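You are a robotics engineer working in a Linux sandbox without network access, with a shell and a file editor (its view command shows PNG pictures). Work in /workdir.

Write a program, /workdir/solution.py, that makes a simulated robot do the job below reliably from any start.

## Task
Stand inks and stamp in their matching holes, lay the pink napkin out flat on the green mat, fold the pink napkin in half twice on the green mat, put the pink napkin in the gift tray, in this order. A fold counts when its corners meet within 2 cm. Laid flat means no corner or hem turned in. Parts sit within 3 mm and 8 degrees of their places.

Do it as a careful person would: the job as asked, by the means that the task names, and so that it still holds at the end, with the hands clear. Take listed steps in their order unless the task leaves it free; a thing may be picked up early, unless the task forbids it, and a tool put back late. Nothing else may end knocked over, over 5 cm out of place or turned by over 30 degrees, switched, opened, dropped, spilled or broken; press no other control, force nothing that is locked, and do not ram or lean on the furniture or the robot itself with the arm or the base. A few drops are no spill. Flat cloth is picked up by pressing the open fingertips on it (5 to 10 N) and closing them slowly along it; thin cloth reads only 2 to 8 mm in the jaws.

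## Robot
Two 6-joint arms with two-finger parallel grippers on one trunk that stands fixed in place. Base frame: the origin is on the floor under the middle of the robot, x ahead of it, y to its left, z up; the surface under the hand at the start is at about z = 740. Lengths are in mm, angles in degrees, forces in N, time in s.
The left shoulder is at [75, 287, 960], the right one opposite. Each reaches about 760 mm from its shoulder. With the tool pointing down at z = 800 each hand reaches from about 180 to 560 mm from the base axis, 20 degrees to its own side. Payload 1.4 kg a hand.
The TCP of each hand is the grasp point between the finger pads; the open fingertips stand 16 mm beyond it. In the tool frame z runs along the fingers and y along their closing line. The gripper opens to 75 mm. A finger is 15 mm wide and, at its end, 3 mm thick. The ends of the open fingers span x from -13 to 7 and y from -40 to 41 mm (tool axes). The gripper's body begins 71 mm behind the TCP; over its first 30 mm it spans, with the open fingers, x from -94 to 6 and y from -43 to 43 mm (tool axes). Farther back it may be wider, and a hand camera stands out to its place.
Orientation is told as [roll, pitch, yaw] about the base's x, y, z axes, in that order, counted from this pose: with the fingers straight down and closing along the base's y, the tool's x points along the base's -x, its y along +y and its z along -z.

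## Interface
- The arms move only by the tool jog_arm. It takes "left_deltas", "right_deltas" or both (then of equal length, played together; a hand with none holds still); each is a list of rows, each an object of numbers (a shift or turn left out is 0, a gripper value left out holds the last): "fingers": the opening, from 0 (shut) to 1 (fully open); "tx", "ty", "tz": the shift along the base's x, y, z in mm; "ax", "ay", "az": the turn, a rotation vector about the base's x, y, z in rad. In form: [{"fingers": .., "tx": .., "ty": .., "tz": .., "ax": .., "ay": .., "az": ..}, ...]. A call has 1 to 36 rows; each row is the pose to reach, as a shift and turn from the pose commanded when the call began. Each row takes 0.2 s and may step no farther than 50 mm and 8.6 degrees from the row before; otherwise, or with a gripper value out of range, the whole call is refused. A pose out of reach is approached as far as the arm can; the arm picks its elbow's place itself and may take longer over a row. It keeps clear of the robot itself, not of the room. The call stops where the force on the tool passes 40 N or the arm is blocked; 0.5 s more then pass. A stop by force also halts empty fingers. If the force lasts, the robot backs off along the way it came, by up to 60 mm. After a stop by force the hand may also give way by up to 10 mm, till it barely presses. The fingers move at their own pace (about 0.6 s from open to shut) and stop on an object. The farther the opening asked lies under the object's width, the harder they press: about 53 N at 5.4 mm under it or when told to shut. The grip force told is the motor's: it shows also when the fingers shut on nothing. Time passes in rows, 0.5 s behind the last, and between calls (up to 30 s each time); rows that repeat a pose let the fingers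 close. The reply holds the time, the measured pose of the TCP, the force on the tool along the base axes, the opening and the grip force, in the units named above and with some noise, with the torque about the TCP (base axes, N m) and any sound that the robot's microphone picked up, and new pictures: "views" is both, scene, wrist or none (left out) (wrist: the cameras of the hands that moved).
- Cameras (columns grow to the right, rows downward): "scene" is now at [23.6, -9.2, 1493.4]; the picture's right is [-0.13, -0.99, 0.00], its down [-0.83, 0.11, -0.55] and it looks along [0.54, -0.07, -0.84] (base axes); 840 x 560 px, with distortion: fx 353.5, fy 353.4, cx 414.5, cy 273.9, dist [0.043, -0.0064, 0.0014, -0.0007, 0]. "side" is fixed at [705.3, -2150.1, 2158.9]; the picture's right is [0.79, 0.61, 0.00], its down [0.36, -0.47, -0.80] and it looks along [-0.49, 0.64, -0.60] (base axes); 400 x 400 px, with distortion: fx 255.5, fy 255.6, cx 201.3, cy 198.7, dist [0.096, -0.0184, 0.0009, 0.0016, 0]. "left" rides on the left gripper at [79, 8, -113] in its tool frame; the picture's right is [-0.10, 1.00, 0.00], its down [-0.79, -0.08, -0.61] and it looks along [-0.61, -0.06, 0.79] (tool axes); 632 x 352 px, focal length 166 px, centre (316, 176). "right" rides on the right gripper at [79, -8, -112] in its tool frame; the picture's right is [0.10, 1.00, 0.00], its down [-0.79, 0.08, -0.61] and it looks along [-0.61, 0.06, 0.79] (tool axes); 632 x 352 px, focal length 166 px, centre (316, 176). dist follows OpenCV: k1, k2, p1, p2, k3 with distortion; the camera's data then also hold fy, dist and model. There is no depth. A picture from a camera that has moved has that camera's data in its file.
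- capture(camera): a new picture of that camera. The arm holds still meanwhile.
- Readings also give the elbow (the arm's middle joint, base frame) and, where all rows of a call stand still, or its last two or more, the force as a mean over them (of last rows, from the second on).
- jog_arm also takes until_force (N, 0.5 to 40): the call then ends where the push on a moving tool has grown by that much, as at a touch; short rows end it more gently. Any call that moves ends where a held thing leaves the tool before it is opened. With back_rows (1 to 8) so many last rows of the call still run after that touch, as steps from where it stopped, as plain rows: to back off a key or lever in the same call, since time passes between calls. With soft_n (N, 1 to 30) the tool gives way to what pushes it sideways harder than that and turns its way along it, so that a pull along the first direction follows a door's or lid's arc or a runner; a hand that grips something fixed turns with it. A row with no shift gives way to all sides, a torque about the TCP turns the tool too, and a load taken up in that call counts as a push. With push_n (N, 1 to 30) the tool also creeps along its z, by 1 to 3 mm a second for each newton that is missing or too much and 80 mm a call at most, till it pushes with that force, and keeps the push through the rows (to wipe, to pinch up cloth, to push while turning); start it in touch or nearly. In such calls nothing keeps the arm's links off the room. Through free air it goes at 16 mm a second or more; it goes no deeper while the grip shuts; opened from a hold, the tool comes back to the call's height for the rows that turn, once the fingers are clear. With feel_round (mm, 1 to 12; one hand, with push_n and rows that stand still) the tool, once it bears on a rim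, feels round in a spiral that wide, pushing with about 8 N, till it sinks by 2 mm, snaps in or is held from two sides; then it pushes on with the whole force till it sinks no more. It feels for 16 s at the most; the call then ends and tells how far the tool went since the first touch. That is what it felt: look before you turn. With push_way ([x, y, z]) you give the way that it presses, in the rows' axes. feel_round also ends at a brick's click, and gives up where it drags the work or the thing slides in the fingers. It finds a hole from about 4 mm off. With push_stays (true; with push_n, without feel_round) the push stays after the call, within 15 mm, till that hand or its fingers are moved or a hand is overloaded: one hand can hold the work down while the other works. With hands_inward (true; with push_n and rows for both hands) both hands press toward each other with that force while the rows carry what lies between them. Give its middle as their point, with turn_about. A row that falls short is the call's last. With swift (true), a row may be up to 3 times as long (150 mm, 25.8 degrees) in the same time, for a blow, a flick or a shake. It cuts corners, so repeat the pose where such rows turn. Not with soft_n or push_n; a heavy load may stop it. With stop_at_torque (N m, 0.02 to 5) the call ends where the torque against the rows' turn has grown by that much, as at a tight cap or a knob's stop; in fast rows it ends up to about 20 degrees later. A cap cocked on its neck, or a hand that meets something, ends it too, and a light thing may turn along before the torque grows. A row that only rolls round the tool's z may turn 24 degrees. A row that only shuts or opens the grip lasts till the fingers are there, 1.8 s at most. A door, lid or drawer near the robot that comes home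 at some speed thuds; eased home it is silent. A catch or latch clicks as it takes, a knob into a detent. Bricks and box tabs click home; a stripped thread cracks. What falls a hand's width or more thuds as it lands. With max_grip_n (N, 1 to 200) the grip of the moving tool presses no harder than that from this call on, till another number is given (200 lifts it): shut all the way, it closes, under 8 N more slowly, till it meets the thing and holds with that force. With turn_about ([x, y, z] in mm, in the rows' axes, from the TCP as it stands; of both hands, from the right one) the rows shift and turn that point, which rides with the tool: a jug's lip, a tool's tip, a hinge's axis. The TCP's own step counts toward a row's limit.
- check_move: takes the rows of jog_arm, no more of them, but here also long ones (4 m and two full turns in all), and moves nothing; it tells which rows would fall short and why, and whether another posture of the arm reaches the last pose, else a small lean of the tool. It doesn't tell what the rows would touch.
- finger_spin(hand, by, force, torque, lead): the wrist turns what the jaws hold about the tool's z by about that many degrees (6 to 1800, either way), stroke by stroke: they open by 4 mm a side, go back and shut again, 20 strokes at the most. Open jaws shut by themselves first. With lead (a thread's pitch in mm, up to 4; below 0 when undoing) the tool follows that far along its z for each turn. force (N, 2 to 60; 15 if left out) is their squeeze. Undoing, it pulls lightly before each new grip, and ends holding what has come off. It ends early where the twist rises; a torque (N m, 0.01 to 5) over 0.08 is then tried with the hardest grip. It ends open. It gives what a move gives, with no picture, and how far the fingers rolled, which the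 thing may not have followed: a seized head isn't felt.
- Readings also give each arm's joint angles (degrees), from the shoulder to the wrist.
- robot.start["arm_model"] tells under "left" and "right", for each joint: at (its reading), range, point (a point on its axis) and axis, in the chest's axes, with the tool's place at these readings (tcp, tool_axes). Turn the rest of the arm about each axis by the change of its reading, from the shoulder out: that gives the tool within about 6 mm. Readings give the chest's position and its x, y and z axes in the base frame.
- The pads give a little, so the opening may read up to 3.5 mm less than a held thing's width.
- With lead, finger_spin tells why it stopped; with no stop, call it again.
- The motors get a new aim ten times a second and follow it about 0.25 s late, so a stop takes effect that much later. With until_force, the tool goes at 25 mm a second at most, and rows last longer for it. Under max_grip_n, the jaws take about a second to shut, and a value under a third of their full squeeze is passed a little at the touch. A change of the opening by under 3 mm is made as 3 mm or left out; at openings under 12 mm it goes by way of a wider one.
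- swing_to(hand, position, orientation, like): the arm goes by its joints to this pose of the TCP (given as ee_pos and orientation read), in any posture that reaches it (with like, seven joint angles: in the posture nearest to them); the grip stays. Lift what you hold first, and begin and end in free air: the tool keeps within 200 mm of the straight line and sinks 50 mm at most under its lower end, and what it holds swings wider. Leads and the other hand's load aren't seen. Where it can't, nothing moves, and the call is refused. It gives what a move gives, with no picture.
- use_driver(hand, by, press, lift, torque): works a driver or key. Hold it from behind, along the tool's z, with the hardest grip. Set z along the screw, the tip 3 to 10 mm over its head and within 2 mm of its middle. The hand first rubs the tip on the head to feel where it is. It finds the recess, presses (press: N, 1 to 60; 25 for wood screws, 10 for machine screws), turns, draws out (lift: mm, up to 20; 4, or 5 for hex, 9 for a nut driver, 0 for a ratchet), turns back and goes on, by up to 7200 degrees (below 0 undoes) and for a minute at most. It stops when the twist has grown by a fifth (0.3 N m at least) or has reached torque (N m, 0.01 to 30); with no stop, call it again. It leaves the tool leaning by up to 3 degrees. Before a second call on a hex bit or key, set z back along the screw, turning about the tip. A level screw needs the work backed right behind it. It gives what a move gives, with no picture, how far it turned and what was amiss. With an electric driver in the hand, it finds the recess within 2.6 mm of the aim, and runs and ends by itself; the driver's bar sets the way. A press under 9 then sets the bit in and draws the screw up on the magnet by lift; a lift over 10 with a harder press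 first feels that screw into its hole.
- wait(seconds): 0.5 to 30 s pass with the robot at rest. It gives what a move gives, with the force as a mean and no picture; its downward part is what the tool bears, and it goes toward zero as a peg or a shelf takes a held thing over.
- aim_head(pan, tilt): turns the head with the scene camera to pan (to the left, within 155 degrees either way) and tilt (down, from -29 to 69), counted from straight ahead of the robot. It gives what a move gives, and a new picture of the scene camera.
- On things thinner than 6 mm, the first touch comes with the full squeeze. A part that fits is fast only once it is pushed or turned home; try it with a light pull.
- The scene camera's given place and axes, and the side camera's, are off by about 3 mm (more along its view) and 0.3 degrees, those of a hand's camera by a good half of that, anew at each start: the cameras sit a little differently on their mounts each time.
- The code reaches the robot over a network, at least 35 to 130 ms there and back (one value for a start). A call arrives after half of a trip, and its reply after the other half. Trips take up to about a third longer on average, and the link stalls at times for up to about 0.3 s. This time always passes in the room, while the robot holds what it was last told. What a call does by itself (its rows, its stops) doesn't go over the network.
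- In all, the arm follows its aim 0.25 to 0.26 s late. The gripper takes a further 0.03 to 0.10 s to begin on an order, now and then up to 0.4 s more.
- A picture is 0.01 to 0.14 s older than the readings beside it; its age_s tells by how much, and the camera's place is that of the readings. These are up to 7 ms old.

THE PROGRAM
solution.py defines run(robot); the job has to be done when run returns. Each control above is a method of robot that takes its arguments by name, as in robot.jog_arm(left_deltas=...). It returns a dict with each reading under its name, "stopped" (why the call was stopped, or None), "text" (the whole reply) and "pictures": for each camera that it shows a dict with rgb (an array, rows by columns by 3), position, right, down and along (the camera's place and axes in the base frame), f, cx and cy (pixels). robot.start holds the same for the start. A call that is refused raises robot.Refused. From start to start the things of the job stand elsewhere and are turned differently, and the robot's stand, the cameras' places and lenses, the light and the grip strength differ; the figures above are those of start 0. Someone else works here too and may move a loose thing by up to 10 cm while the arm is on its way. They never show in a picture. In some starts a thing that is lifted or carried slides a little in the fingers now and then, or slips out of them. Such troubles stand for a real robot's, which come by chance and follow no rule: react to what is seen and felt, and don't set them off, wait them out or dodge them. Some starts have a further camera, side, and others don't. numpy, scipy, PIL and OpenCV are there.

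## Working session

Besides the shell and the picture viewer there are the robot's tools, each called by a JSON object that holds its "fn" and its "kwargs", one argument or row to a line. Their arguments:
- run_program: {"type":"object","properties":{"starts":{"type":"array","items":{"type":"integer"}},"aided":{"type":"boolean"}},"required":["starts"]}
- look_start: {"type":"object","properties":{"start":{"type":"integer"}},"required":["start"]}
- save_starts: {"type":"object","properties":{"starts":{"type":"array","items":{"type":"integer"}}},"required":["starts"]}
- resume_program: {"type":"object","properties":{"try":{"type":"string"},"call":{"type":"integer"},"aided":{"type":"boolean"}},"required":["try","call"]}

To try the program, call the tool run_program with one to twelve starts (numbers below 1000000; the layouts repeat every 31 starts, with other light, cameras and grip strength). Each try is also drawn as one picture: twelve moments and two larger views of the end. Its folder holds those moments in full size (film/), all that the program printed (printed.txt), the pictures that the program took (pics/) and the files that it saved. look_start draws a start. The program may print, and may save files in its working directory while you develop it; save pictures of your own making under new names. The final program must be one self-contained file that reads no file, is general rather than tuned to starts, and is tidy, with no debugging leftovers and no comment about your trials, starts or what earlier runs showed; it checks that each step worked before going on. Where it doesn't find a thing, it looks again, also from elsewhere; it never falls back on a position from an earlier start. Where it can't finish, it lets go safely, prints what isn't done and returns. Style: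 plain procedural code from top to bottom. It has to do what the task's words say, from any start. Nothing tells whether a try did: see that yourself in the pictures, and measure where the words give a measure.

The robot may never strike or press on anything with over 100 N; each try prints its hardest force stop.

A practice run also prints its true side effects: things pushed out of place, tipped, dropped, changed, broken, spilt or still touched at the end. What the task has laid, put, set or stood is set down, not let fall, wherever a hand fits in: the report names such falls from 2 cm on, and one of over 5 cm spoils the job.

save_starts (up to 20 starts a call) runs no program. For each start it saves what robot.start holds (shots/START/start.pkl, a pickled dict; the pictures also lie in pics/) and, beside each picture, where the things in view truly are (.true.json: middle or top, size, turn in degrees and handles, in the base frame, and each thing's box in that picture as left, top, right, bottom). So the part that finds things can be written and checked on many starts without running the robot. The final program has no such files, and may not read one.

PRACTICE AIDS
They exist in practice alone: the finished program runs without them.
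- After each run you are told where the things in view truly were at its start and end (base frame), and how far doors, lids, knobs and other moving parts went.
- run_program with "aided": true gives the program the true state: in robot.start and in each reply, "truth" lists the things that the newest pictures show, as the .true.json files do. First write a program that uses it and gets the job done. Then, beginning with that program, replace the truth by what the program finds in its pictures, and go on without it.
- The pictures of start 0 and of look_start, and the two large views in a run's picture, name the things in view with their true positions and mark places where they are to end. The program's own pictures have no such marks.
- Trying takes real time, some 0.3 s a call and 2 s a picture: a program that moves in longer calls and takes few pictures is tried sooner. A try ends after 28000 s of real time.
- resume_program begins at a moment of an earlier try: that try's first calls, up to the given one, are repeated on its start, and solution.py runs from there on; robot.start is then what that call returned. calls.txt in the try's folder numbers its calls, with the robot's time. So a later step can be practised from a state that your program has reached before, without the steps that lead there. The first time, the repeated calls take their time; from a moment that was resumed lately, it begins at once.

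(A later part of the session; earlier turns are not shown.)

```bash
cd /workdir; cat dev/p4_cloth.py
```

```text
# ---------------------------------------------------------------- seeing the napkin

NAPKIN = 312.0
CLOTH_Z = 744.0


def resampled(line, spacing=2.0):
    closed = np.vstack([line, line[:1]])
    run = np.r_[0, np.cumsum(np.linalg.norm(np.diff(closed, axis=0), axis=1))]
    return np.stack([np.interp(np.arange(0, run[-1], spacing), run, closed[:, k]) for k in (0, 1)], 1)


def napkin_outline(pic, mat, z=CLOTH_Z):
    """The napkin's outline at a height, anticlockwise with a point every 2 mm, or None."""
    low = mat[:2] + [-300, -640]
    cells = low + 2.0 * np.moveaxis(np.indices((350, 600)), 0, -1)
    pixels = project(pic, np.dstack([cells, np.full(cells.shape[:2], z)]))
    mask = ((sample(likeness(pic, 'pink'), pixels) > 0.5) & in_picture(pic, pixels)).astype(np.uint8)
    mask = cv2.morphologyEx(cv2.morphologyEx(mask, cv2.MORPH_CLOSE, square(3)), cv2.MORPH_OPEN, square(3))
    line = max(cv2.findContours(mask, cv2.RETR_EXTERNAL, cv2.CHAIN_APPROX_NONE)[0], key=cv2.contourArea, default=None)
    if line is None or cv2.contourArea(line) < 1000:
        return None
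    line = low + 2.0 * line[:, 0, ::-1]
    line = resampled(gaussian_filter1d(line, 1.5, axis=0, mode='wrap')[::1 if area(line) > 0 else -1])
    outward = unit(np.roll(line, -2, 0) - np.roll(line, 2, 0))[:, ::-1] * [1, -1]
    offsets = np.arange(-7, 7.1, 1.0)
    scans = line[:, None] + outward[:, None] * offsets[:, None]
    colours = sample(smooth(pic, 0.7) / pic['white'], project(pic, np.dstack([scans, np.full(scans.shape[:2], z)])))
    pinkness = colours @ [1, -2, 1]
    fall = pinkness[:, :-4] - pinkness[:, 4:]
    weights = np.maximum(fall - 0.6 * fall.max(1, keepdims=True), 0) + 1e-9
    shifts = gaussian_filter1d(weights @ offsets[2:-2] / weights.sum(1), 1.5, mode='wrap')
    return resampled(line + outward * shifts[:, None])


def area(line):
    return cv2.contourArea(np.float32(line), True)


def depth_in(line, points):
    """How far points lie inside an outline."""
    line = np.float32(line[::2])
    return np.array([cv2.pointPolygonTest(line, (float(x), float(y)), True) for x, y in points[:, :2]])


def corner_at(line, index):
    """The corner near a point of the outline: its tip, its angle, its two edges' ways and how far they run straight."""
    line = np.roll(line, -index, 0)
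    ways, middles, runs = [], [], []
    for edge in (line, line[::-1]):
        middle = edge[4:22].mean(0)
        way = np.linalg.svd(edge[4:22] - middle)[2][0]
        way *= np.sign(way @ (middle - line[0]))
        run = 22
        while run < min(170, len(edge) // 2):
            chord = unit(edge[run] - edge[4])
            if np.abs((edge[4:run] - edge[4]) @ [chord[1], -chord[0]]).max() > 4:
                break
            run += 1
        ways, middles, runs = ways + [way], middles + [middle], runs + [2.0 * run]
    angle = (heading(ways[1]) - heading(ways[0])) % 360
    tip = line[0]
    if 50 < angle < 130:
        tip = middles[0] + ways[0] * np.linalg.solve(np.c_[ways[0], -ways[1]], middles[1] - middles[0])[0]
    return {'tip': tip, 'angle': angle, 'ways': ways, 'runs': runs, 'blunt': np.linalg.norm(line - tip, axis=1).min(),
            'index': index}


def corners_of(line):
    """All corners that stick out of the outline."""
    ahead, behind = unit(np.roll(line, -12, 0) - line), unit(line - np.roll(line, 12, 0))
    turn = np.degrees(np.arctan2(behind[:, 0] * ahead[:, 1] - behind[:, 1] * ahead[:, 0], (ahead * behind).sum(1)))
    peaks = np.flatnonzero((turn == maximum_filter1d(turn, 21, mode='wrap')) & (turn > min(35, turn.max() - 1)))
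    return [corner_at(line, index) for index in peaks]


def doubt(corner):
    """How unlike a flat corner of the napkin a corner of its outline is."""
    return abs(corner['angle'] - 90) + 3 * max(corner['blunt'] - 3, 0) + sum(max(90 - run, 0) for run in corner['runs']) / 4


def four_corners(line):
    """Where the four straight sides that fit an outline meet, anticlockwise from the far right."""
    box = cv2.boxPoints(cv2.minAreaRect(np.float32(line))).astype(float)
    box = box[np.argsort([(heading(corner - box.mean(0)) + 90) % 360 for corner in box])]
    sides = []
    for start, end in zip(box, np.roll(box, -1, 0)):
        along, inward = to_frame(np.r_[start, np.radians(heading(end - start))], line).T
        size, breadth = np.linalg.norm(end - start), inward.max()
        near = line[(np.abs(along - size / 2) < 0.38 * size) & (inward < breadth / 4)]
        sides.append(cv2.fitLine(np.float32(near if len(near) > 5 else [start, end]), cv2.DIST_HUBER, 2, 0.01, 0.01).reshape(2, 2))
    return np.array([b + v * np.linalg.solve(np.c_[u, -v], b - a)[1] for (u, a), (v, b) in zip(np.roll(sides, 1, 0), sides)])


def frame_of(corners):
    ahead = unit(corners[0] + corners[1] - corners[2] - corners[3])
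    left = unit(corners[1] + corners[2] - corners[0] - corners[3])
    return np.r_[corners.mean(0), np.radians(heading(ahead + [left[1], -left[0]]))]


def roughness(line):
    """By how many mm the worst corner, hem or side of an outline falls short of the flat napkin's."""
    corners = four_corners(line)
    dent = depth_in(resampled(corners), line).max()
    blunt = np.linalg.norm(line[:, None] - corners, axis=2).min(0).max()
    notch = depth_in(resampled(cv2.convexHull(np.float32(line))[:, 0]), line).max()
    short = NAPKIN - np.linalg.norm(corners - np.roll(corners, 1, 0), axis=1).min()
    return max(dent, 0.7 * blunt, notch, 0.7 * short, NAPKIN - area(line) / NAPKIN)


def look_at_napkin(S, sides=tuple(SIDES), z=CLOTH_Z):
    """Takes these hands out of the way and gives the napkin's outline."""
    withdraw(S, sides)
    pic = head_picture(S)
    line = napkin_outline(pic, S['mat'], z)
    keep(S, dict(pic, line=line), S.get('tag', ''))  #DEV
    naplog(S.get('tag', ''))  #DEV
    if line is None:
        raise Trouble('the napkin is not in view')
    return line


# ---------------------------------------------------------------- handling the napkin

def stance(S, side, xy, yaw, opening):
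    """The cost and the lean with which a hand that faces yaw can press its fingertips on the table at a point."""
    points, best = hand_points(opening), (np.inf, None)
    for lean in sorted(range(-15, 55, 3), key=lambda lean: abs(lean - 4)):
        cost = abs(lean - 4) / 3
        if cost < best[0]:
            low, high = (tips_at(at(xy, MAT_Z + z), tool(yaw, lean)) for z in (-14, 60))
            spare = min(margin(S, side, *low), margin(S, side, *high))
            if spare > 3:
                gap = min(room(S, side, low, points), room(S, side, high, points))
                best = min(best, (cost + 0.6 * max(12 - spare, 0) + max(8 - gap, 0) + 20 * max(-gap, 0), lean),
                           key=lambda entry: entry[0])
    return best


def bite_near(S, side, line, target, opening=34.0, inset=13.0):
    """The best (cost, point, yaw, lean) for pinching near a target with both fingertips on the napkin."""
    bearing = heading(target - arm_base(side))
    spots = target + grid(np.arange(-56, 57, 4), np.arange(-56, 57, 4))
    spots = spots[depth_in(line, spots) > inset]
    best = (np.inf, None, None, None)
    for turn in sorted(range(-90, 91, 15), key=abs):
        half = toward(bearing + turn + 90) * opening / 2
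        good = spots[np.minimum(depth_in(line, spots + half), depth_in(line, spots - half)) > inset]
        if len(good):
            spot = good[np.linalg.norm(good - target, axis=1).argmin()]
            cost = np.linalg.norm(spot - target) / 2 + abs(turn) / 10
            if cost < best[0]:
                effort, lean = stance(S, side, spot, bearing + turn, opening)
                best = min(best, (cost + effort, spot, bearing + turn, lean), key=lambda entry: entry[0])
    return best


def pressing(S, side, pose, force):
    """The pose to aim at so that the fingertips press straight down with a force where this pose puts them."""
    q = joints_for(S, side, *pose)
    heights = [p[2] + TIP * R[2, 2] for p, R in (forward(side, q + change) for change in 1e-3 * np.eye(7, 6))]
    return true_pose(side, S['model'][side], q - force * (np.array(heights[:6]) - heights[6]) / STIFFNESS)


def over(bites, height):
    """The poses that have the fingertips at a height over the mat at each (point, yaw, lean[, roll])."""
    return {side: tips_at(at(xy, MAT_Z + height), tool(*angles)) for side, (xy, *angles) in bites.items()}


def come_down(S, bites, opening, height=10.0):
    """Brings the open fingertips to just above the cloth.  False if they did not get there."""
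    for side, pose in over(bites, 70).items():
        if np.linalg.norm(pose[0] - S['aim'][side][0]) > 70 and not travel(S, side, pose, fingers={side: opening}):
            return False
    if not (move(S, over(bites, 35), hold=1, fingers=dict.fromkeys(bites, opening)) and move(S, over(bites, height), step=15, hold=1)):
        return False
    settle(S, bites, 2, 3)
    return True


def press(S, bites, force):
    return move(S, {side: [pose, pressing(S, side, pose, force)] for side, pose in over(bites, 0).items()}, step=10, hold=2)


def pinch(S, bites, opening=34.0, force=6.0, lift=28.0):
    """Presses the open fingertips on the cloth at each (point, yaw, lean), shuts them and lifts a little."""
    if not come_down(S, bites, opening):
        return False
    for _ in range(3):
        while not press(S, bites, force) and force > 12:
            force *= 0.85
        pressed = [np.r_[tips(S, side) - bites[side][0], S['reply'][side + '_force'][2]] for side in bites]  #DEV
        steps = {side: np.maximum(width(S, side) - 5 * np.arange(1, round(opening / 5) + 1), 0) for side in bites}
        if grip(S, {side: np.where(step < 4, 0, step) for side, step in steps.items()}, rows=round(opening / 5)):
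            break
    misses = [tips(S, side) - bites[side][0] for side in bites]  #DEV
    move(S, {side: [pose, over(bites, lift)[side]] for side, pose in over(bites, 4).items()}, step=12, hold=1)
    say('pinch', [(side, np.r_[tuple(b)]) for side, b in bites.items()], pressed, misses, [width(S, side) for side in bites])  #DEV
    return all(holds_cloth(S, side) for side in bites)


def holds_cloth(S, side):
    return 0.9 < width(S, side) < 22


def tips(S, side):
    p, R = hand(S, side)
    return (p + TIP * R[:, 2])[:2]


def aloft(S, side, xy, z, yaw=None, lean=2, roll=0):
    """The pose with the fingertips at a point, or as near to it as the arm reaches."""
    xy = np.array(xy[:2], float)
    while not (found := reaching(S, side, at(xy, z), yaw, lean, 6, roll)):
        xy -= 5 * unit(xy - arm_base(side) - 450 * unit(xy - arm_base(side)))
    return tips_at(at(xy, z), tool(*found, roll))


def frames_round(S, turns):
    return grid(np.arange(230, 720, 5), S['mat'][1] + np.arange(-420, 150, 5), np.radians(turns))


def in_frames(frames, points):
    """The same points laid out in each of many frames."""
    c, s = np.cos(frames[:, 2:]), np.sin(frames[:, 2:])
    u, v = np.array(points, float).T
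    return np.dstack([frames[:, :1] + c * u - s * v, frames[:, 1:2] + s * u + c * v])


def oblong(back, front, half):
    return np.array([(back, -half), (front, -half), (front, half), (back, half)], float)


def best_frame(S, frames, footprint, reaches, on_mat=0.0, extra=0.0):
    """Of these frames, the one where a footprint is clear of the tray and these (side, point, limit) are in reach."""
    covered = in_frames(frames, resampled(np.array(footprint, float), 25))
    gaps = off_tray(S, covered)
    cost = extra + 2 * np.maximum(S['mat'][:2] + [-205, -420] - covered, 0).max((1, 2))
    cost += on_mat * np.maximum(np.abs(to_frame(S['mat'], in_frames(frames, footprint))) - MAT_SIZE / 2 + 25, 0).max(1).sum(1)
    cost += 0.3 * np.maximum(25 - gaps.min(1), 0) ** 2 + 40 * (gaps < 1).sum(1)
    for side, point, limit in reaches:
        point = in_frames(frames, [point])[:, 0]
        far = np.linalg.norm(point - arm_base(side), axis=1)
        cost += np.maximum(far - limit, 0) ** 2 / 100 + np.maximum(260 - far, 0) + np.maximum(265 - point[:, 0], 0)
    return frames[cost.argmin()]


def lay(S, frame, length, holds, slack=0.0, drag=90.0):
    """Lifts the held napkin clear and lays it down so that it trails from the frame's origin along its x.

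    holds gives each hand's (y in the frame, yaw, roll).  Two hands part by up to slack more, till the napkin is taut.
    """
    def point(side, ahead):
        return from_frame(frame, [ahead, holds[side][0] + np.sign(holds[side][0]) * wider], 0)[:2]

    def stage(ahead, z):
        return {side: aloft(S, side, point(side, ahead), z, yaw, 2, roll) for side, (_, yaw, roll) in holds.items()}

    top, run, wider = MAT_Z + length + 12, length + drag, 0.0
    while run > length and not all(point(side, run)[0] > max(250, S['mat'][0] - 200)
                                   and reaching(S, side, at(point(side, run), top), yaw, 2, 6, roll)
                                   for side, (_, yaw, roll) in holds.items()):
        run -= 5
    start, rise = stage(run, top), {}
    for side, (_, _, roll) in holds.items():
        (p, R), (far, turned) = S['aim'][side], start[side]
        spot, R_half = between((p + TIP * R[:, 2], R), (far + TIP * turned[:, 2], turned), 0.4)
        half_way = aloft(S, side, spot, MAT_Z + max(0.65 * length, 150), heading(R_half[:, 0]) + 180, 2, roll)
        rise[side] = [(p + UP * 50, R), half_way, start[side]][0 if p[2] < top else 2:]
    if not move(S, rise, step=32, hold=3):
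        return False
    settle(S, holds, 4, 1)
    for _ in range(int(slack / 7)):
        wider += 7
        move(S, stage(run, top), hold=1)
        settle(S, holds, 4, 1)
        lack = (np.linalg.norm(point('left', run) - point('right', run)) - np.linalg.norm(tips(S, 'left') - tips(S, 'right'))) / 2
        if lack > 7:
            wider -= lack
            break
    naplog('up run %d wider %d' % (run, wider))  #DEV
    late = 0.6 * (run - length)
    stages = [stage(late + (run - late) * share, MAT_Z + 24 + (top - MAT_Z - 24) * share) for share in (0.8, 0.6, 0.4, 0.2, 0)]
    stages.append(stage(0, MAT_Z + 16))
    return (move(S, {side: [poses[side] for poses in stages] for side in holds}, step=26, hold=1)
            and all(holds_cloth(S, side) for side in holds))


def release(S, sides=tuple(SIDES), opening=40.0, height=6.0):
    """Lets go of the napkin on the table.  What still hangs from a hand is first brought down over the mat."""
    def heights(z):
        return {side: (at(S['aim'][side][0], z - TIP * S['aim'][side][1][2, 2]), S['aim'][side][1]) for side in sides}

    empty = [side for side in sides if width(S, side) > 22]
    withdraw(S, empty)
    sides = [side for side in sides if side not in empty]
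    if any(hand(S, side)[0][2] > MAT_Z + 75 for side in sides):
        spots = {side: S['mat'][:2] + [-30, -80 + 100 * SIDES[side] * (len(sides) - 1)] for side in sides}
        move(S, {side: [aloft(S, side, spot, z) for z in (max(S['aim'][side][0][2], 900), 800)] for side, spot in spots.items()}, step=28)
    if sides:
        move(S, heights(MAT_Z + height), step=14, hold=1)
        grip(S, dict.fromkeys(sides, opening))
        move(S, heights(MAT_Z + 70), step=22)


# ---------------------------------------------------------------- laying the napkin out flat

def trail_from_corner(S, line):
    """Lays the napkin along its diagonal from a corner in the right hand.  Gives the outline, or None."""
    options = [(doubt(corner) / 2, corner['tip']) for corner in corners_of(line)]
    for count in range(2):
        bites = [(cost + 15 * S['dice'].random(), bite_near(S, 'right', line, target))
                 for cost, target in sorted(options, key=lambda option: option[0])[:5]]
        cost, (effort, *bite) = min(bites, key=lambda entry: entry[0] + entry[1][0])
        if effort == np.inf:
            return None
        frame = best_frame(S, frames_round(S, np.arange(40, 101, 10)), [(0, 0), (260, -130), (430, 0), (260, 150)],
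                           [('right', (0, 0), 350), ('right', (490, 0), 590), ('left', (270, -60), 500)])
        if not (pinch(S, {'right': bite}) and lay(S, frame, 400, {'right': (0, None, 0)})):
            return None
        S['tag'] = 'kite'  #DEV
        line = look_at_napkin(S, ['left'])
        far = np.linalg.norm(line - tips(S, 'right'), axis=1)
        say('kite', frame, far.max())  #DEV
        if far.max() > 330 or count:
            return line
        release(S)
        options = [(0, line[far.argmax()])]


def open_out(S, line):
    """Keeps one corner in the right hand while the left hand works its way to the next, laying the napkin from both."""
    line, dropped = trail_from_corner(S, line), None
    for _ in range(3):
        if line is None or not holds_cloth(S, 'right'):
            return
        held, options = tips(S, 'right'), []
        axis = np.r_[held, np.radians(heading(line[np.linalg.norm(line - held, axis=1).argmax()] - held))]
        for corner in corners_of(line):
            ahead, aside = to_frame(axis, line[corner['index']])
            if ahead > 100 and abs(aside) > 25 and (dropped is None or np.linalg.norm(corner['tip'] - dropped) > 110):
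                effort, *bite = bite_near(S, 'left', line, corner['tip'])
                cost = effort + abs(np.hypot(ahead, aside) - 285) / 2 + doubt(corner) / 4 - min(abs(aside), 100) / 4
                options.append((cost, bite))
                say('shoulder', line[corner['index']], round(ahead), round(aside), round(corner['angle']), round(min(effort, 999)), round(min(cost, 999)))  #DEV
        cost, bite = min(options, key=lambda option: option[0], default=(np.inf, None))
        if cost == np.inf:
            return
        if pinch(S, {'left': bite}):
            frame = best_frame(S, frames_round(S, [180]), [(0, -160), (300, -210), (320, 150), (0, 160)],
                               [('left', (0, -140), 600), ('right', (0, 140), 600), ('left', (370, -140), 520)])
            half = np.linalg.norm(tips(S, 'left') - tips(S, 'right')) / 2
            say('lay', frame, half)  #DEV
            if not lay(S, frame, 290, {side: (sign * (10 - min(half, 140)), 0, 0) for side, sign in SIDES.items()}, 70):
                return
            dropped = tips(S, 'left')
        release(S, ['left'])
        S['tag'] = 'chord'  #DEV
        line = look_at_napkin(S, ['left'])
        if area(line) > 0.75 * NAPKIN ** 2 or best_edge(line)[0] < 45:
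            return


def best_edge(line):
    """The (doubt, left corner, right corner) of the near or far edge of the napkin that lies most open."""
    best = (np.inf, None, None)
    for first, second in itertools.permutations(corners_of(line), 2):
        chord = second['tip'] - first['tip']
        stretch = np.roll(line, -first['index'], 0)[:(second['index'] - first['index']) % len(line)]
        bulge = np.abs((stretch - first['tip']) @ unit([chord[1], -chord[0]])).max()
        cost = doubt(first) + doubt(second) + abs(np.linalg.norm(chord) - NAPKIN) + 2 * max(bulge - 5, 0)
        if abs(chord[1]) > 0.7 * np.linalg.norm(chord) and cost < best[0]:
            best = (cost, second['tip'], first['tip']) if chord[1] > 0 else (cost, first['tip'], second['tip'])
    return best


def flat_place(S, way):
    """The frame for the flat napkin, toward the mat's far (1) or near (-1) edge."""
    frames = grid([S['mat'][0] + 24 * way], S['mat'][1] + np.arange(-130, 60, 4), np.radians([-6, -3, 0, 3, 6]))
    return best_frame(S, frames, oblong(-157, 157, 157), [(side, (0, 135 * sign), 450) for side, sign in SIDES.items()],
                      4.0, 200 * np.abs(frames[:, 2]))


def spread(S, line, left, right):
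    """Takes the napkin by two neighbouring corners and lays it out on the mat."""
    opening, inset = 36.0, 14.0
    along = unit(left - right)
    ahead = np.array([along[1], -along[0]])
    way = np.sign((line.mean(0) - left) @ ahead)
    bites = {}
    for side, corner in (('left', left), ('right', right)):
        spot = corner + (way * inset - 2) * ahead - SIDES[side] * (opening / 2 + inset + 1) * along
        for _ in range(15):
            if depth_in(line, spot + 2 * ahead + np.outer([-1, 1], along) * opening / 2).min() > inset - 2:
                break
            spot = spot + 2 * (way * ahead - SIDES[side] * along)
        effort, lean = stance(S, side, spot, heading(ahead), opening)
        if effort > 60:
            return False
        bites[side] = spot, heading(ahead), lean
    half = np.linalg.norm(bites['left'][0] - bites['right'][0]) / 2
    place = flat_place(S, -way)
    start = from_frame(place, [way * (inset - NAPKIN / 2), 0], 0)
    frame = np.r_[np.clip(start[0], 270, 660), start[1], place[2] + np.radians(90 - 90 * way)]
    yaw = np.degrees(place[2])
    say('spread', way, frame, half)  #DEV
    if not (pinch(S, bites, opening) and lay(S, frame, NAPKIN - inset, {side: (sign * way * half, yaw, 0) for side, sign in SIDES.items()})):
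        return True

    def poses(out, z, force=0):
        spots = {side: from_frame(frame, [0, sign * way * (half + out)], 0) for side, sign in SIDES.items()}
        return {side: pressing(S, side, aloft(S, side, spot, MAT_Z + z, yaw), force) for side, spot in spots.items()}

    move(S, poses(-4, 0, 2), step=8, hold=1)
    move(S, poses(20, 0, 2), step=4.4, fingers=dict.fromkeys(SIDES, np.linspace(0, opening + 4, 7)[1:]), hold=2)
    move(S, poses(20, 60), step=20)
    return True


def pull_smooth(S, line):
    """Presses on the two leading corners and slides the napkin along the mat, which draws it smooth."""
    corners = four_corners(line)
    now = frame_of(corners)
    way = 1 if now[0] < S['mat'][0] else -1
    goal = flat_place(S, way)
    bites, ends = {}, {}
    for side, sign in SIDES.items():
        spot = to_frame(now, corners[{(1, -1): 0, (1, 1): 1, (-1, 1): 2, (-1, -1): 3}[way, sign]]) - [way * 30, sign * 38]
        start, end = from_frame(now, spot, 0)[:2], from_frame(goal, spot + [0, sign * 8], 0)[:2]
        options = []
        for yaw in -sign * np.array([0, 25, 50, 75]):
            (cost, lean), (later, leaned) = stance(S, side, start, yaw, 24), stance(S, side, end, yaw, 24)
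            options.append((cost + later + abs(yaw) / 10, yaw, lean, leaned))
        cost, yaw, lean, leaned = min(options, key=lambda option: option[0])
        if cost > 100:
            return False
        bites[side], ends[side] = (start, yaw, lean), (end, yaw, leaned)
    say('pull', way, now, goal, bites)  #DEV
    if come_down(S, bites, 24) and press(S, bites, 4):
        move(S, {side: pressing(S, side, pose, 4) for side, pose in over(ends, 0).items()}, step=8, hold=2)
        say('pulled', [np.r_[tips(S, side) - ends[side][0], S['reply'][side + '_force'][2]] for side in SIDES])  #DEV
        lifted = {side: hand(S, side) for side in SIDES}
        move(S, {side: [(p + UP * 3, R), (p + UP * 50, R)] for side, (p, R) in lifted.items()}, step=18)
    return True


def middle_bites(S, line):
    """Bites for both hands, facing each other, at the ends of the flat napkin's middle line; None if out of reach."""
    corners = four_corners(line)
    ends = {'left': (corners[1] + corners[2]) / 2, 'right': (corners[0] + corners[3]) / 2}
    bites = {}
    for side, sign in SIDES.items():
        inward = sign * unit(ends['right'] - ends['left'])
        spot = ends[side] + 20 * inward
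        effort, lean = stance(S, side, spot, heading(inward), 34)
        if effort > 30:
            return None
        bites[side] = spot, heading(inward), lean
    return bites


def lay_flat(S):
    """Works on the napkin till it lies flat on the mat, ready for folding.  Gives its outline."""
    pulls = spreads = 0
    for count in range(45):
        line = look_at_napkin(S)
        opened = area(line) > 0.8 * NAPKIN ** 2
        rough = roughness(line) if opened else np.inf
        edge = best_edge(line)
        say('RESULT', S.get('tag'), flat_errors(S), 'edge', round(min(edge[0], 999)), 'area %.3f rough %.1f' % (area(line) / 312 ** 2, rough))  #DEV
        if rough < 6.5 + count / 15 and off_rim(S['mat'], line).max() < 0 and middle_bites(S, line):
            return line
        if rough < 32 and pulls < 3 and np.linalg.norm(line.mean(0) - flat_place(S, 0)[:2]) < 90 and pull_smooth(S, line):
            pulls += 1
            S['tag'] = 'pull'  #DEV
        elif edge[0] < (200 if opened else 70) and spreads < 5 and spread(S, line, *edge[1:]):
            pulls, spreads = 0, spreads + 1
            S['tag'] = 'spread'  #DEV
        else:
            open_out(S, line)
            pulls, spreads = 3, 0
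            S['tag'] = 'open'  #DEV
        release(S)
    raise Trouble('the napkin does not come to lie flat')
```

```bash
cd /workdir; cat dev/p5_fold.py dev/p7_main.py
```

```text
# ---------------------------------------------------------------- folding the napkin

# The way of the fingertips in laying the hanging napkin down for each fold, as (distance still to go, height).
FIRST_DESCENT = ((240, 168), (135, 122), (45, 26), (0, 14))
SECOND_DESCENT = ((240, 154), (115, 110), (40, 30), (0, 14))


def strung(S, frame, ahead, height, holds):
    """Poses of both hands abreast in a frame, with the fingers trailing along its x as far as reach demands.

    holds gives each hand's (y in the frame, yaw in the frame, lean, least trail); with a trail of 0 they may also lead.
    """
    poses = {}
    for side, (aside, turn, lean, trail) in holds.items():
        point, yaw = from_frame(frame, [ahead, aside], MAT_Z + height), np.degrees(frame[2]) + turn
        best = -np.inf
        for roll in np.arange(trail, 65, 4) if trail else sorted(range(-48, 49, 4), key=abs):
            pose = tips_at(point, tool(yaw, lean, -np.sign(turn) * roll))
            if (spare := margin(S, side, *pose)) > best:
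                best, poses[side] = spare, pose
            if spare > 6:
                break
    return poses


def sweep(S, stages, **options):
    """Leads both hands through these poses.  False if they were stopped or lost the napkin."""
    return (move(S, {side: [poses[side] for poses in stages] for side in SIDES}, **options)
            and all(holds_cloth(S, side) for side in SIDES))


def abreast(left, right):
    """The frame that has these points on its y axis, and half their distance."""
    return np.r_[(left + right) / 2, np.radians(heading(left - right) - 90)], np.linalg.norm(left - right) / 2


def laying_frame(S, wish, turns, descent, footprint, holds):
    """The frame near a wished (x, y, turn) in which both hands can lay the hanging napkin down on the mat."""
    frames, points = grid(np.arange(320, 501, 20), S['mat'][1] + np.arange(-120, 151, 15), np.radians(turns)), hand_points(4)
    costs = np.linalg.norm(frames[:, :2] - wish[:2], axis=1) / 5 + np.abs(np.degrees(frames[:, 2]) - wish[2])
    costs += [sum(min(strain(S, side, pose, points), 200) for stage in (descent[0], descent[-1])
                  for side, pose in strung(S, frame, *stage, holds).items()) for frame in frames]
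    return best_frame(S, frames, footprint, [], 4.0, costs)


def lay_doubled(S, start, frame, descent, holds, later):
    """Lifts the napkin in one frame, changes to the later holds and lays it down to trail along another frame's x."""
    ahead, height = descent[0]
    goal = np.r_[from_frame(frame, [ahead, 0], 0)[:2], frame[2]]
    stages = []
    for share in np.linspace(0, 1, 7):
        now = {side: np.add(holds[side], np.subtract(later[side], holds[side]) * [share, share, share, 0]) for side in SIDES}
        stages.append(strung(S, start + (goal - start) * share, 0, height + 8 * (1 - share), now))
    if not (sweep(S, stages[:1], step=24) and sweep(S, stages[1:] + [strung(S, frame, ahead, height, later)], step=26, turn=5, hold=3)):
        return False
    settle(S, SIDES, 4, 1)
    say('hanging', to_frame(frame, corners(S)).T.round().tolist(), nap()[:, 2] - 742, [width(S, side) for side in SIDES])  #DEV
    path = [np.add(a, np.subtract(b, a) * share) for a, b in zip(descent, descent[1:]) for share in (0.5, 1)]
    S['last'] = frame  #DEV
    return sweep(S, [strung(S, frame, ahead, height, later) for ahead, height in path], step=26, hold=2)


def fold_once(S, line):
    """Lifts the flat napkin along its middle line and lays it down doubled, the fold toward the robot."""
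    bites = middle_bites(S, line)
    start, half = abreast(bites['left'][0], bites['right'][0])
    holds = {side: (sign * (half + 6), -90 * sign, bites[side][2], 0) for side, sign in SIDES.items()}
    later = {side: hold[:3] + (40,) for side, hold in holds.items()}
    frame = laying_frame(S, (340, 0, 0), [0], FIRST_DESCENT, oblong(-10, 140, 142), later)
    say('fold once', frame, half, to_frame(start, corners(S)).T.round().tolist(), nap()[:, 2] - 742)  #DEV
    if pinch(S, bites):
        lay_doubled(S, start, frame, FIRST_DESCENT, holds, later)


def fold_again(S, line):
    """Lifts the doubled napkin along its short middle line, turns it and lays it down in four layers.

    A pinch takes only the upper layer.  So the left hand pinches the closed side and draws it back, which raises a fin
    of both layers along the middle line, and leans aside for the right hand to take that fin by its faces.
    """
    corners = four_corners(line)
    far, near = (corners[0] + corners[1]) / 2, (corners[2] + corners[3]) / 2
    yaw = heading(far - near)
    first, spots = near + 18 * toward(yaw), {'left': near - 18 * toward(yaw), 'right': far - 62 * toward(yaw)}
    leans = {'left': stance(S, 'left', first, yaw, 34)[1], 'right': stance(S, 'right', spots['right'], yaw, 56)[1]}
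    if None in leans.values():
        return
    start, half = abreast(spots['left'], spots['right'])
    aside, rolled = (half, -90, leans['left'], -52), (-half, -90, leans['right'], 52)
    later = {'left': (half + 2, -90, 24, 46), 'right': (-half - 2, -55, -10, 46)}
    frame = laying_frame(S, (400, -30, -20), [-20], SECOND_DESCENT, oblong(-10, 135, 75), later)
    say('fold again', frame * [1, 1, 57.3], half, leans)  #DEV
    a = nap()  #DEV
    if not (pinch(S, {'left': (first, yaw, leans['left'])}, lift=30)
            and move(S, over({'left': (spots['left'], yaw, leans['left'])}, 30), step=8)
            and move(S, strung(S, start, 0, 30, {'left': aside}), hold=1)):
        return
    settle(S, ['left'], 2, 2)
    say('ridge', (to_frame(start, nap()) - to_frame(start, a)).T.round().tolist())  #DEV
    if come_down(S, {'right': (spots['right'], yaw, leans['right'])}, 56, 8):
        keep(S, hand_picture(S, 'right'), 'fin')  #DEV
        grip(S, {'right': np.linspace(48, 0, 7)}, rows=8)
        say('taken', (to_frame(start, nap()) - to_frame(start, a)).T.round().tolist(), width(S, 'right'))  #DEV
        if holds_cloth(S, 'right') and sweep(S, [strung(S, start, 0, 80, {'left': aside, 'right': rolled})]):
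            lay_doubled(S, start, frame, SECOND_DESCENT, {'left': (half, -90, max(leans['left'], 24), 0), 'right': rolled}, later)


def misfit(line, length, breadth):
    """By how many mm an outline differs from an oblong of this size."""
    sides = sorted(cv2.minAreaRect(np.float32(line))[1])
    return max(abs(sides[0] - breadth), abs(sides[1] - length), abs(area(line) - length * breadth) / length)


def fold_twice(S):
    """Lays the napkin flat and folds it twice, beginning anew if a fold turns out badly.  Gives the packet's outline."""
    for _ in range(8):
        line = lay_flat(S)
        checkpoint(S, 'flat%d' % DEV['calls'])  #DEV
        fold_once(S, line)
        for count in range(4):
            release(S, opening=26, height=14)
            S['tag'] = 'fold%d' % (count + 1)  #DEV
            line = look_at_napkin(S, z=CLOTH_Z + 2)
            judged(S, line)  #DEV
            if count and misfit(line, 158, 156) < 16:
                return line
            if count == 3 or misfit(line, 316, 158) > 14:
                break
            fold_again(S, line)
    raise Trouble('the folds do not come out neatly')


# ---------------------------------------------------------------- the job

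def pack_napkin(S, undone):
    """Folds the napkin and puts it in the tray, and carries the tray back to where it stood."""
    for _ in range(3):
        make_room(S)
        line = fold_twice(S)
        checkpoint(S, 'twice%d' % DEV['calls'])  #DEV
        undone[:] = STEPS[3:]
        if put_in_tray(S, line):
            checkpoint(S, 'in')  #DEV
            break
        undone[:] = STEPS[1:]
        take_out(S)
    else:
        raise Trouble('the napkin does not come to lie neatly in the tray')
    undone[:] = STEPS[4:]
    if not move_tray(S, S['tray home'], 16, loaded=True):
        raise Trouble('the tray cannot be carried back')
    S['tag'] = 'home'  #DEV
    line = look_at_napkin(S, z=CLOTH_Z + 4)
    judged(S, line)  #DEV
    undone[:] = [] if lies_in_tray(S, line) else STEPS[3:4]


STEPS = ['standing the inks and the stamp in their holes', 'laying the napkin flat', 'folding it twice',
         'putting it in the tray', 'leaving the tray in its place']


def run(robot):
    robot = Wrap(robot)  #DEV
    S = begin(robot)
    undone = list(STEPS)
    try:
        get_ready(S)
        checkpoint(S, 'ready')  #DEV
        stand_parts(S)
        checkpoint(S, 'parts')  #DEV
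        undone.pop(0)
        pack_napkin(S, undone)
    except (Trouble, robot.Refused) as trouble:
        print('Trouble:', trouble)
        release(S, [side for side in SIDES if 'mat' in S and holds_cloth(S, side)])
    except Exception: print(traceback.format_exc())  #DEV
    withdraw(S)
    print('Not done: ' + '; '.join(undone) if undone else 'Done.')
    print(' \n' * 1100)  #DEV
```

```bash
cd /workdir; cat dev/exp43.py; echo ------; cat dev/exp44.py; echo -----; cat dev/harness.py dev/explib.py dev/build.py dev/bv.sh dev/log.sh
```

```text
def fold_again(S, line):
    V=VARIANT
    r=lambda a:np.round(a).astype(int).tolist()
    corners_ = four_corners(line)
    far, near = (corners_[0] + corners_[1]) / 2, (corners_[2] + corners_[3]) / 2
    yaw = heading(far - near)
    first=near + V['il'] * toward(yaw)+V.get('off',0)*toward(yaw-90)
    spots = {'right': far - (V['ir']+V['pull']) * toward(yaw), 'left': first - V['pull'] * toward(yaw)}
    half=np.linalg.norm(spots['right']-spots['left'])/2
    start=np.r_[(spots['right']+spots['left'])/2,np.radians(yaw-90)]
    frame=np.r_[V['end'],np.radians(V['turn'])];S['last']=frame
    a=nap()
    def log(t): say(t, r((to_frame(start, nap()) - to_frame(start, a)).T), r(nap()[:,2]-742), [width(S,s) for s in SIDES])
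    def log2(t): say(t, r(to_frame(frame, corners(S)).T), r(nap()[:,2]-742), gaps(), [width(S,s) for s in SIDES], [r(to_frame(frame,tips(S,s))) for s in SIDES])
    ll = stance(S, 'left', first, yaw, V['ol'])[1]
    lr = stance(S, 'right', spots['right'], yaw, V['or'])[1]
    holds={'left':(-half,90,ll,52),'right':(half,90,lr,0)}
    pinch(S, {'left': (first, yaw, ll)}, V['ol'], V['fl'], V['stay']);log('left pinched')
    for s in (.5,1):
        move(S,over({'left':(first-s*V['pull']*toward(yaw),yaw,ll)},V['stay']),step=8,hold=1);log('pulled')
    move(S, strung(S,start,0,V['stay'],{'left':holds['left']}),hold=1);settle(S,['left'],2,2);log('rolled')
    b={'right': (spots['right'], yaw, lr)}
    travel(S,'right',over(b,70)['right'],fingers={'right':V['or']},hold=1);keep(S,hand_picture(S,'right'),'above')
    move(S,over(b,V['h']),step=15,hold=1);settle(S,['right'],2,3);keep(S,hand_picture(S,'right'),'down');log('down')
    st=np.linspace(V['or'],0,8)[1:];grip(S,{'right':st},rows=8);log('right pinched')
    keep(S,hand_picture(S,'right'),'g')
    if lay_doubled(S, start, frame, SECOND_DESCENT, holds, holds):
        log2('laid');keep(S,hand_picture(S,'right'),'laid')
        grip(S, dict.fromkeys(SIDES, 24))
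        move(S, {'right': [strung(S, frame, *stage, holds)['right'] for stage in ((-30, 18), (-50, 35), (-50, 80))]}, step=10)
        p, R = S['aim']['left']
        move(S, {'left': (p - 35 * R[:, 2], R)}, step=14)
def run(robot):
    S=restore(robot)
    try:
        line=napkin_outline(head_picture(S),S['mat'],CLOTH_Z+2)
        fold_again(S,line)
        S['tag']='fold2';line=look_at_napkin(S,z=CLOTH_Z+2);judged(S,line);checkpoint(S,'twice')
    except Exception: print(traceback.format_exc())
    print(' \n'*1100)
------
r=lambda a:np.round(a).astype(int).tolist()
def settle_log(S,sides,within=1.5,tries=4,_s=settle):
    for k in range(tries):
        n=DEV['calls'];m=[np.r_[miss(S,s),np.degrees(hand(S,s)[1][2,1]-S['aim'][s][1][2,1])] for s in sides]
        _s(S,sides,within,1)
        if DEV['calls']==n: break
        print('      settle',m,'->',[np.r_[miss(S,s),np.degrees(hand(S,s)[1][2,1]-S['aim'][s][1][2,1])] for s in sides])
settle=settle_log
def fold_again(S, line):
    V=VARIANT
    corners_ = four_corners(line)
    far, near = (corners_[0] + corners_[1]) / 2, (corners_[2] + corners_[3]) / 2
    yaw = heading(far - near)
    first, spots = near + 18 * toward(yaw), {'left': near - (V['pull']-18) * toward(yaw), 'right': far - (26+V['pull']) * toward(yaw)}
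    leans = {'left': stance(S, 'left', first, yaw, 34)[1], 'right': stance(S, 'right', spots['right'], yaw, 56)[1]}
    start, half = abreast(spots['left'], spots['right'])
    aside, rolled = (half, -90, leans['left'], -52), (-half, -90, leans['right'], 52)
    later = {'left': (half + 2, -90, 24, 46), 'right': (-half - 2, -55, -10, 46)}
    frame = laying_frame(S, (400, -30, -20), [-20], SECOND_DESCENT, oblong(-10, 135, 75), later)
    a = nap()
    def log(t): say(t, r((to_frame(start, nap()) - to_frame(start, a)).T), r(nap()[:,2]-742), [width(S,s) for s in SIDES])
    seed=far-20*toward(yaw);b={'right':(seed,yaw,stance(S,'right',seed,yaw,34)[1])}
    come_down(S,b,34);press(S,b,6);say('pressed',tips(S,'right')-seed)
    grip(S,{'right':np.linspace(34,V['seed'],6)[1:]},rows=5);log('seeded')
    move(S,over(b,8),step=8);move(S,over(b,45),step=14,fingers={'right':30},hold=1);log('left seed');keep(S,hand_picture(S,'right'),'seed')
    p,R=S['aim']['right'];move(S,{'right':(p+[0,-150,90],R)})
    pinch(S, {'left': (first, yaw, leans['left'])}, lift=V['stay']);log('pinched')
    move(S, over({'left': (spots['left'], yaw, leans['left'])}, V['stay']), step=8,hold=1);log('pulled')
    move(S, strung(S, start, 0, V['stay'], {'left': aside}), hold=1);settle(S, ['left'], 2, 2);log('rolled')
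    come_down(S, {'right': (spots['right'], yaw, leans['right'])}, 56, V['h'])
    keep(S, hand_picture(S, 'right'), 'fin');log('down')
    grip(S, {'right': np.linspace(48, 0, 7)}, rows=8);log('taken')
    sweep(S, [strung(S, start, 0, 80, {'left': aside, 'right': rolled})])
    lay_doubled(S, start, frame, SECOND_DESCENT, {'left': (half, -90, max(leans['left'], 24), 0), 'right': rolled}, later)
def run(robot):
    S=restore(robot)
    try:
        line=napkin_outline(head_picture(S),S['mat'],CLOTH_Z+2)
        fold_again(S,line)
        release(S, opening=26, height=14)
        S['tag']='fold2';line=look_at_napkin(S,z=CLOTH_Z+2);judged(S,line);checkpoint(S,'twice')
    except Exception: print(traceback.format_exc())
    print(' \n'*1100)
-----

# ---- development harness
import pickle, base64, zlib, time
np.set_printoptions(precision=1, suppress=True, linewidth=200)
DEV = {'calls': 0, 'truth': {}, 'n': 0, 'T0': time.time()}
class Wrap:
    def __init__(self, robot):
        self.r = robot; self.start = robot.start; self.Refused = robot.Refused; self.note(robot.start)
    def note(self, rep):
        for t in rep.get('truth', []) or []:
            DEV['truth'][t['name'] + ('_top' if 'top' in t else '')] = t
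        if 't' in rep: DEV['t'] = rep['t']
    def __getattr__(self, name):
        def call(**k):
            if time.time() - DEV['T0'] > DEV.get('limit', 2700): DEV['limit'] = 1e9; raise TimeoutError('dev limit')
            DEV['calls'] += 1
            rep = getattr(self.r, name)(**k); self.note(rep)
            odd = [l for l in rep['text'].split('\n') if not l.startswith(('t:', 'left_', 'right_', 'chest', 'head pan', 'left joints allow', 'right joints allow', 'taken', 'hardest', 'stops so far', 'stopped'))]
            if odd: print('NOTE', DEV['calls'], odd)
            return rep
        return call
def nap():
    t = DEV['truth'].get('pink napkin'); return np.array(t['own_corners']) if t else np.zeros((4, 3))
def say(*a):
    print('[%d %.0fs r%.0f]' % (DEV['calls'], DEV.get('t', 0), time.time() - DEV['T0']), *a)
def naplog(tag):
    t = DEV['truth'].get('pink napkin')
    if t: say(tag, 'open', t['lies_open'], 'top', t['top_z'], np.array(t['own_corners']).astype(int).tolist(), {k: v for k, v in t.items() if k not in ('name', 'centre', 'corners', 'top_z', 'own_corners', 'lies_open', 'box')} or '')
def keep(S, pic, tag=''):
    DEV['n'] += 1
    pickle.dump((pic, dict(DEV['truth']), {s: hand(S, s) for s in SIDES}, {s: width(S, s) for s in SIDES}, S.get('mat')), open('p%03d_%s_%s.pkl' % (DEV['calls'], pic.get('side', 'head'), tag), 'wb'))
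    return pic
def checkpoint(S, tag):
    d = {k: v for k, v in S.items() if k not in ('robot', 'reply')}
    pickle.dump((d, DEV['calls'], DEV['truth']), open('ck_%s.pkl' % tag, 'wb')); say('checkpoint', tag)
def restore(robot):
    d, DEV['calls'], DEV['truth'] = pickle.loads(zlib.decompress(base64.b64decode(RESUME)))
    robot = Wrap(robot)
    S = dict(d, robot=robot, reply=robot.start)
    if 't' not in robot.start:
        S['reply'] = robot.wait(seconds=0.5)
    return S
RESUME = None
def leads(S): return {s: np.degrees(S['command'][s] - joints_read(S, s)).round(1).tolist() for s in SIDES}
NAMES = dict(blue='blue ink bottle', red='red ink bottle', yellow='yellow ink bottle', green='green ink bottle', brown='snowflake stamp')
def truth_error(S, colour, foot):
    T = DEV['truth']
    if NAMES[colour] not in T: return None
    return foot[:2] - T[NAMES[colour]]['centre'][:2] - S['mat'][:2] + T['green mat_top']['top'][:2], T[NAMES[colour]]['tilt']
def truth_hole(colour):
    T = DEV['truth']
    if NAMES[colour] not in T: return None
    t, b = T['gift tray'], T[NAMES[colour]]
    return b['centre'][:2] - from_frame(np.r_[t['centre'][:2], np.radians(t['yaw'])], HOLES[colour], 0)[:2], b['foot_top_z'][0], b['tilt']
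def corners(S): return nap()[:,:2]+S['mat'][:2]-DEV['truth'].get('green mat_top',{'top':S['mat']})['top'][:2]

import traceback
def flat_errors(S):
    C=nap()[:,:2];return np.array([np.linalg.norm(C[k]-C[k-1]) for k in range(4)]+[np.linalg.norm(C[0]-C[2]),np.linalg.norm(C[1]-C[3])]).astype(int)
def gaps():
    C=nap();return np.array([np.linalg.norm(C[a]-C[b]) for a,b in ((0,1),(2,3),(1,2),(3,0),(0,2),(1,3))]).astype(int)
def shown(S,tag):
    S['tag']=tag;line=look_at_napkin(S);C=four_corners(line)
    say('RESULT',tag,gaps(),np.linalg.norm(C-np.roll(C,1,0),axis=1).astype(int),np.array(cv2.minAreaRect(np.float32(line))[1]).astype(int),int(area(line)**.5),S.get('F'));return line
def judged(S,line):
    C=four_corners(line);fr=S.get('last',np.zeros(3))
    say('JUDGE',S['tag'],gaps(),'rect',np.array(sorted(cv2.minAreaRect(np.float32(line))[1])).astype(int),'area',int(area(line)**.5),'sides',np.linalg.norm(C-np.roll(C,1,0),axis=1).astype(int),to_frame(fr,corners(S)).T.round().astype(int).tolist(),(nap()[:,2]-742).astype(int))
import sys,base64,zlib,pickle,glob
# build.py exp.py [checkpoint.pkl]
s=''.join(open(f).read() for f in sorted(glob.glob('/workdir/dev/p[0-9]_*.py')))
if sys.argv[1]=='final':
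    s=''.join(l for l in s.splitlines(True) if '#DEV' not in l)
else:
    s+=open('/workdir/dev/harness.py').read()+open('/workdir/dev/explib.py').read()
    if len(sys.argv)>2:
        b=open(sys.argv[2],'rb').read()
        s+='RESUME = %r\n'%base64.b64encode(zlib.compress(b)).decode()
        print('resume at call',pickle.loads(b)[1])
    if sys.argv[1]!='dev': s+=open('/workdir/dev/'+sys.argv[1]).read()
compile(s,'solution.py','exec')
open('/workdir/solution.py','w').write(s)
# bv.sh exp ck variant
python3 /workdir/dev/build.py $1 $2 && echo "VARIANT=$3" >> /workdir/solution.py
# log.sh N : printed lines of the newest run (or run N)
d=$(ls -d /workdir/runs/${1:-}*_start* | tail -1); echo $d; grep -v '^ *$' $d/printed.txt | sed 's/array//g; s/, dtype=float32//g; s/  */ /g' | cut -c1-${2:-200}
```

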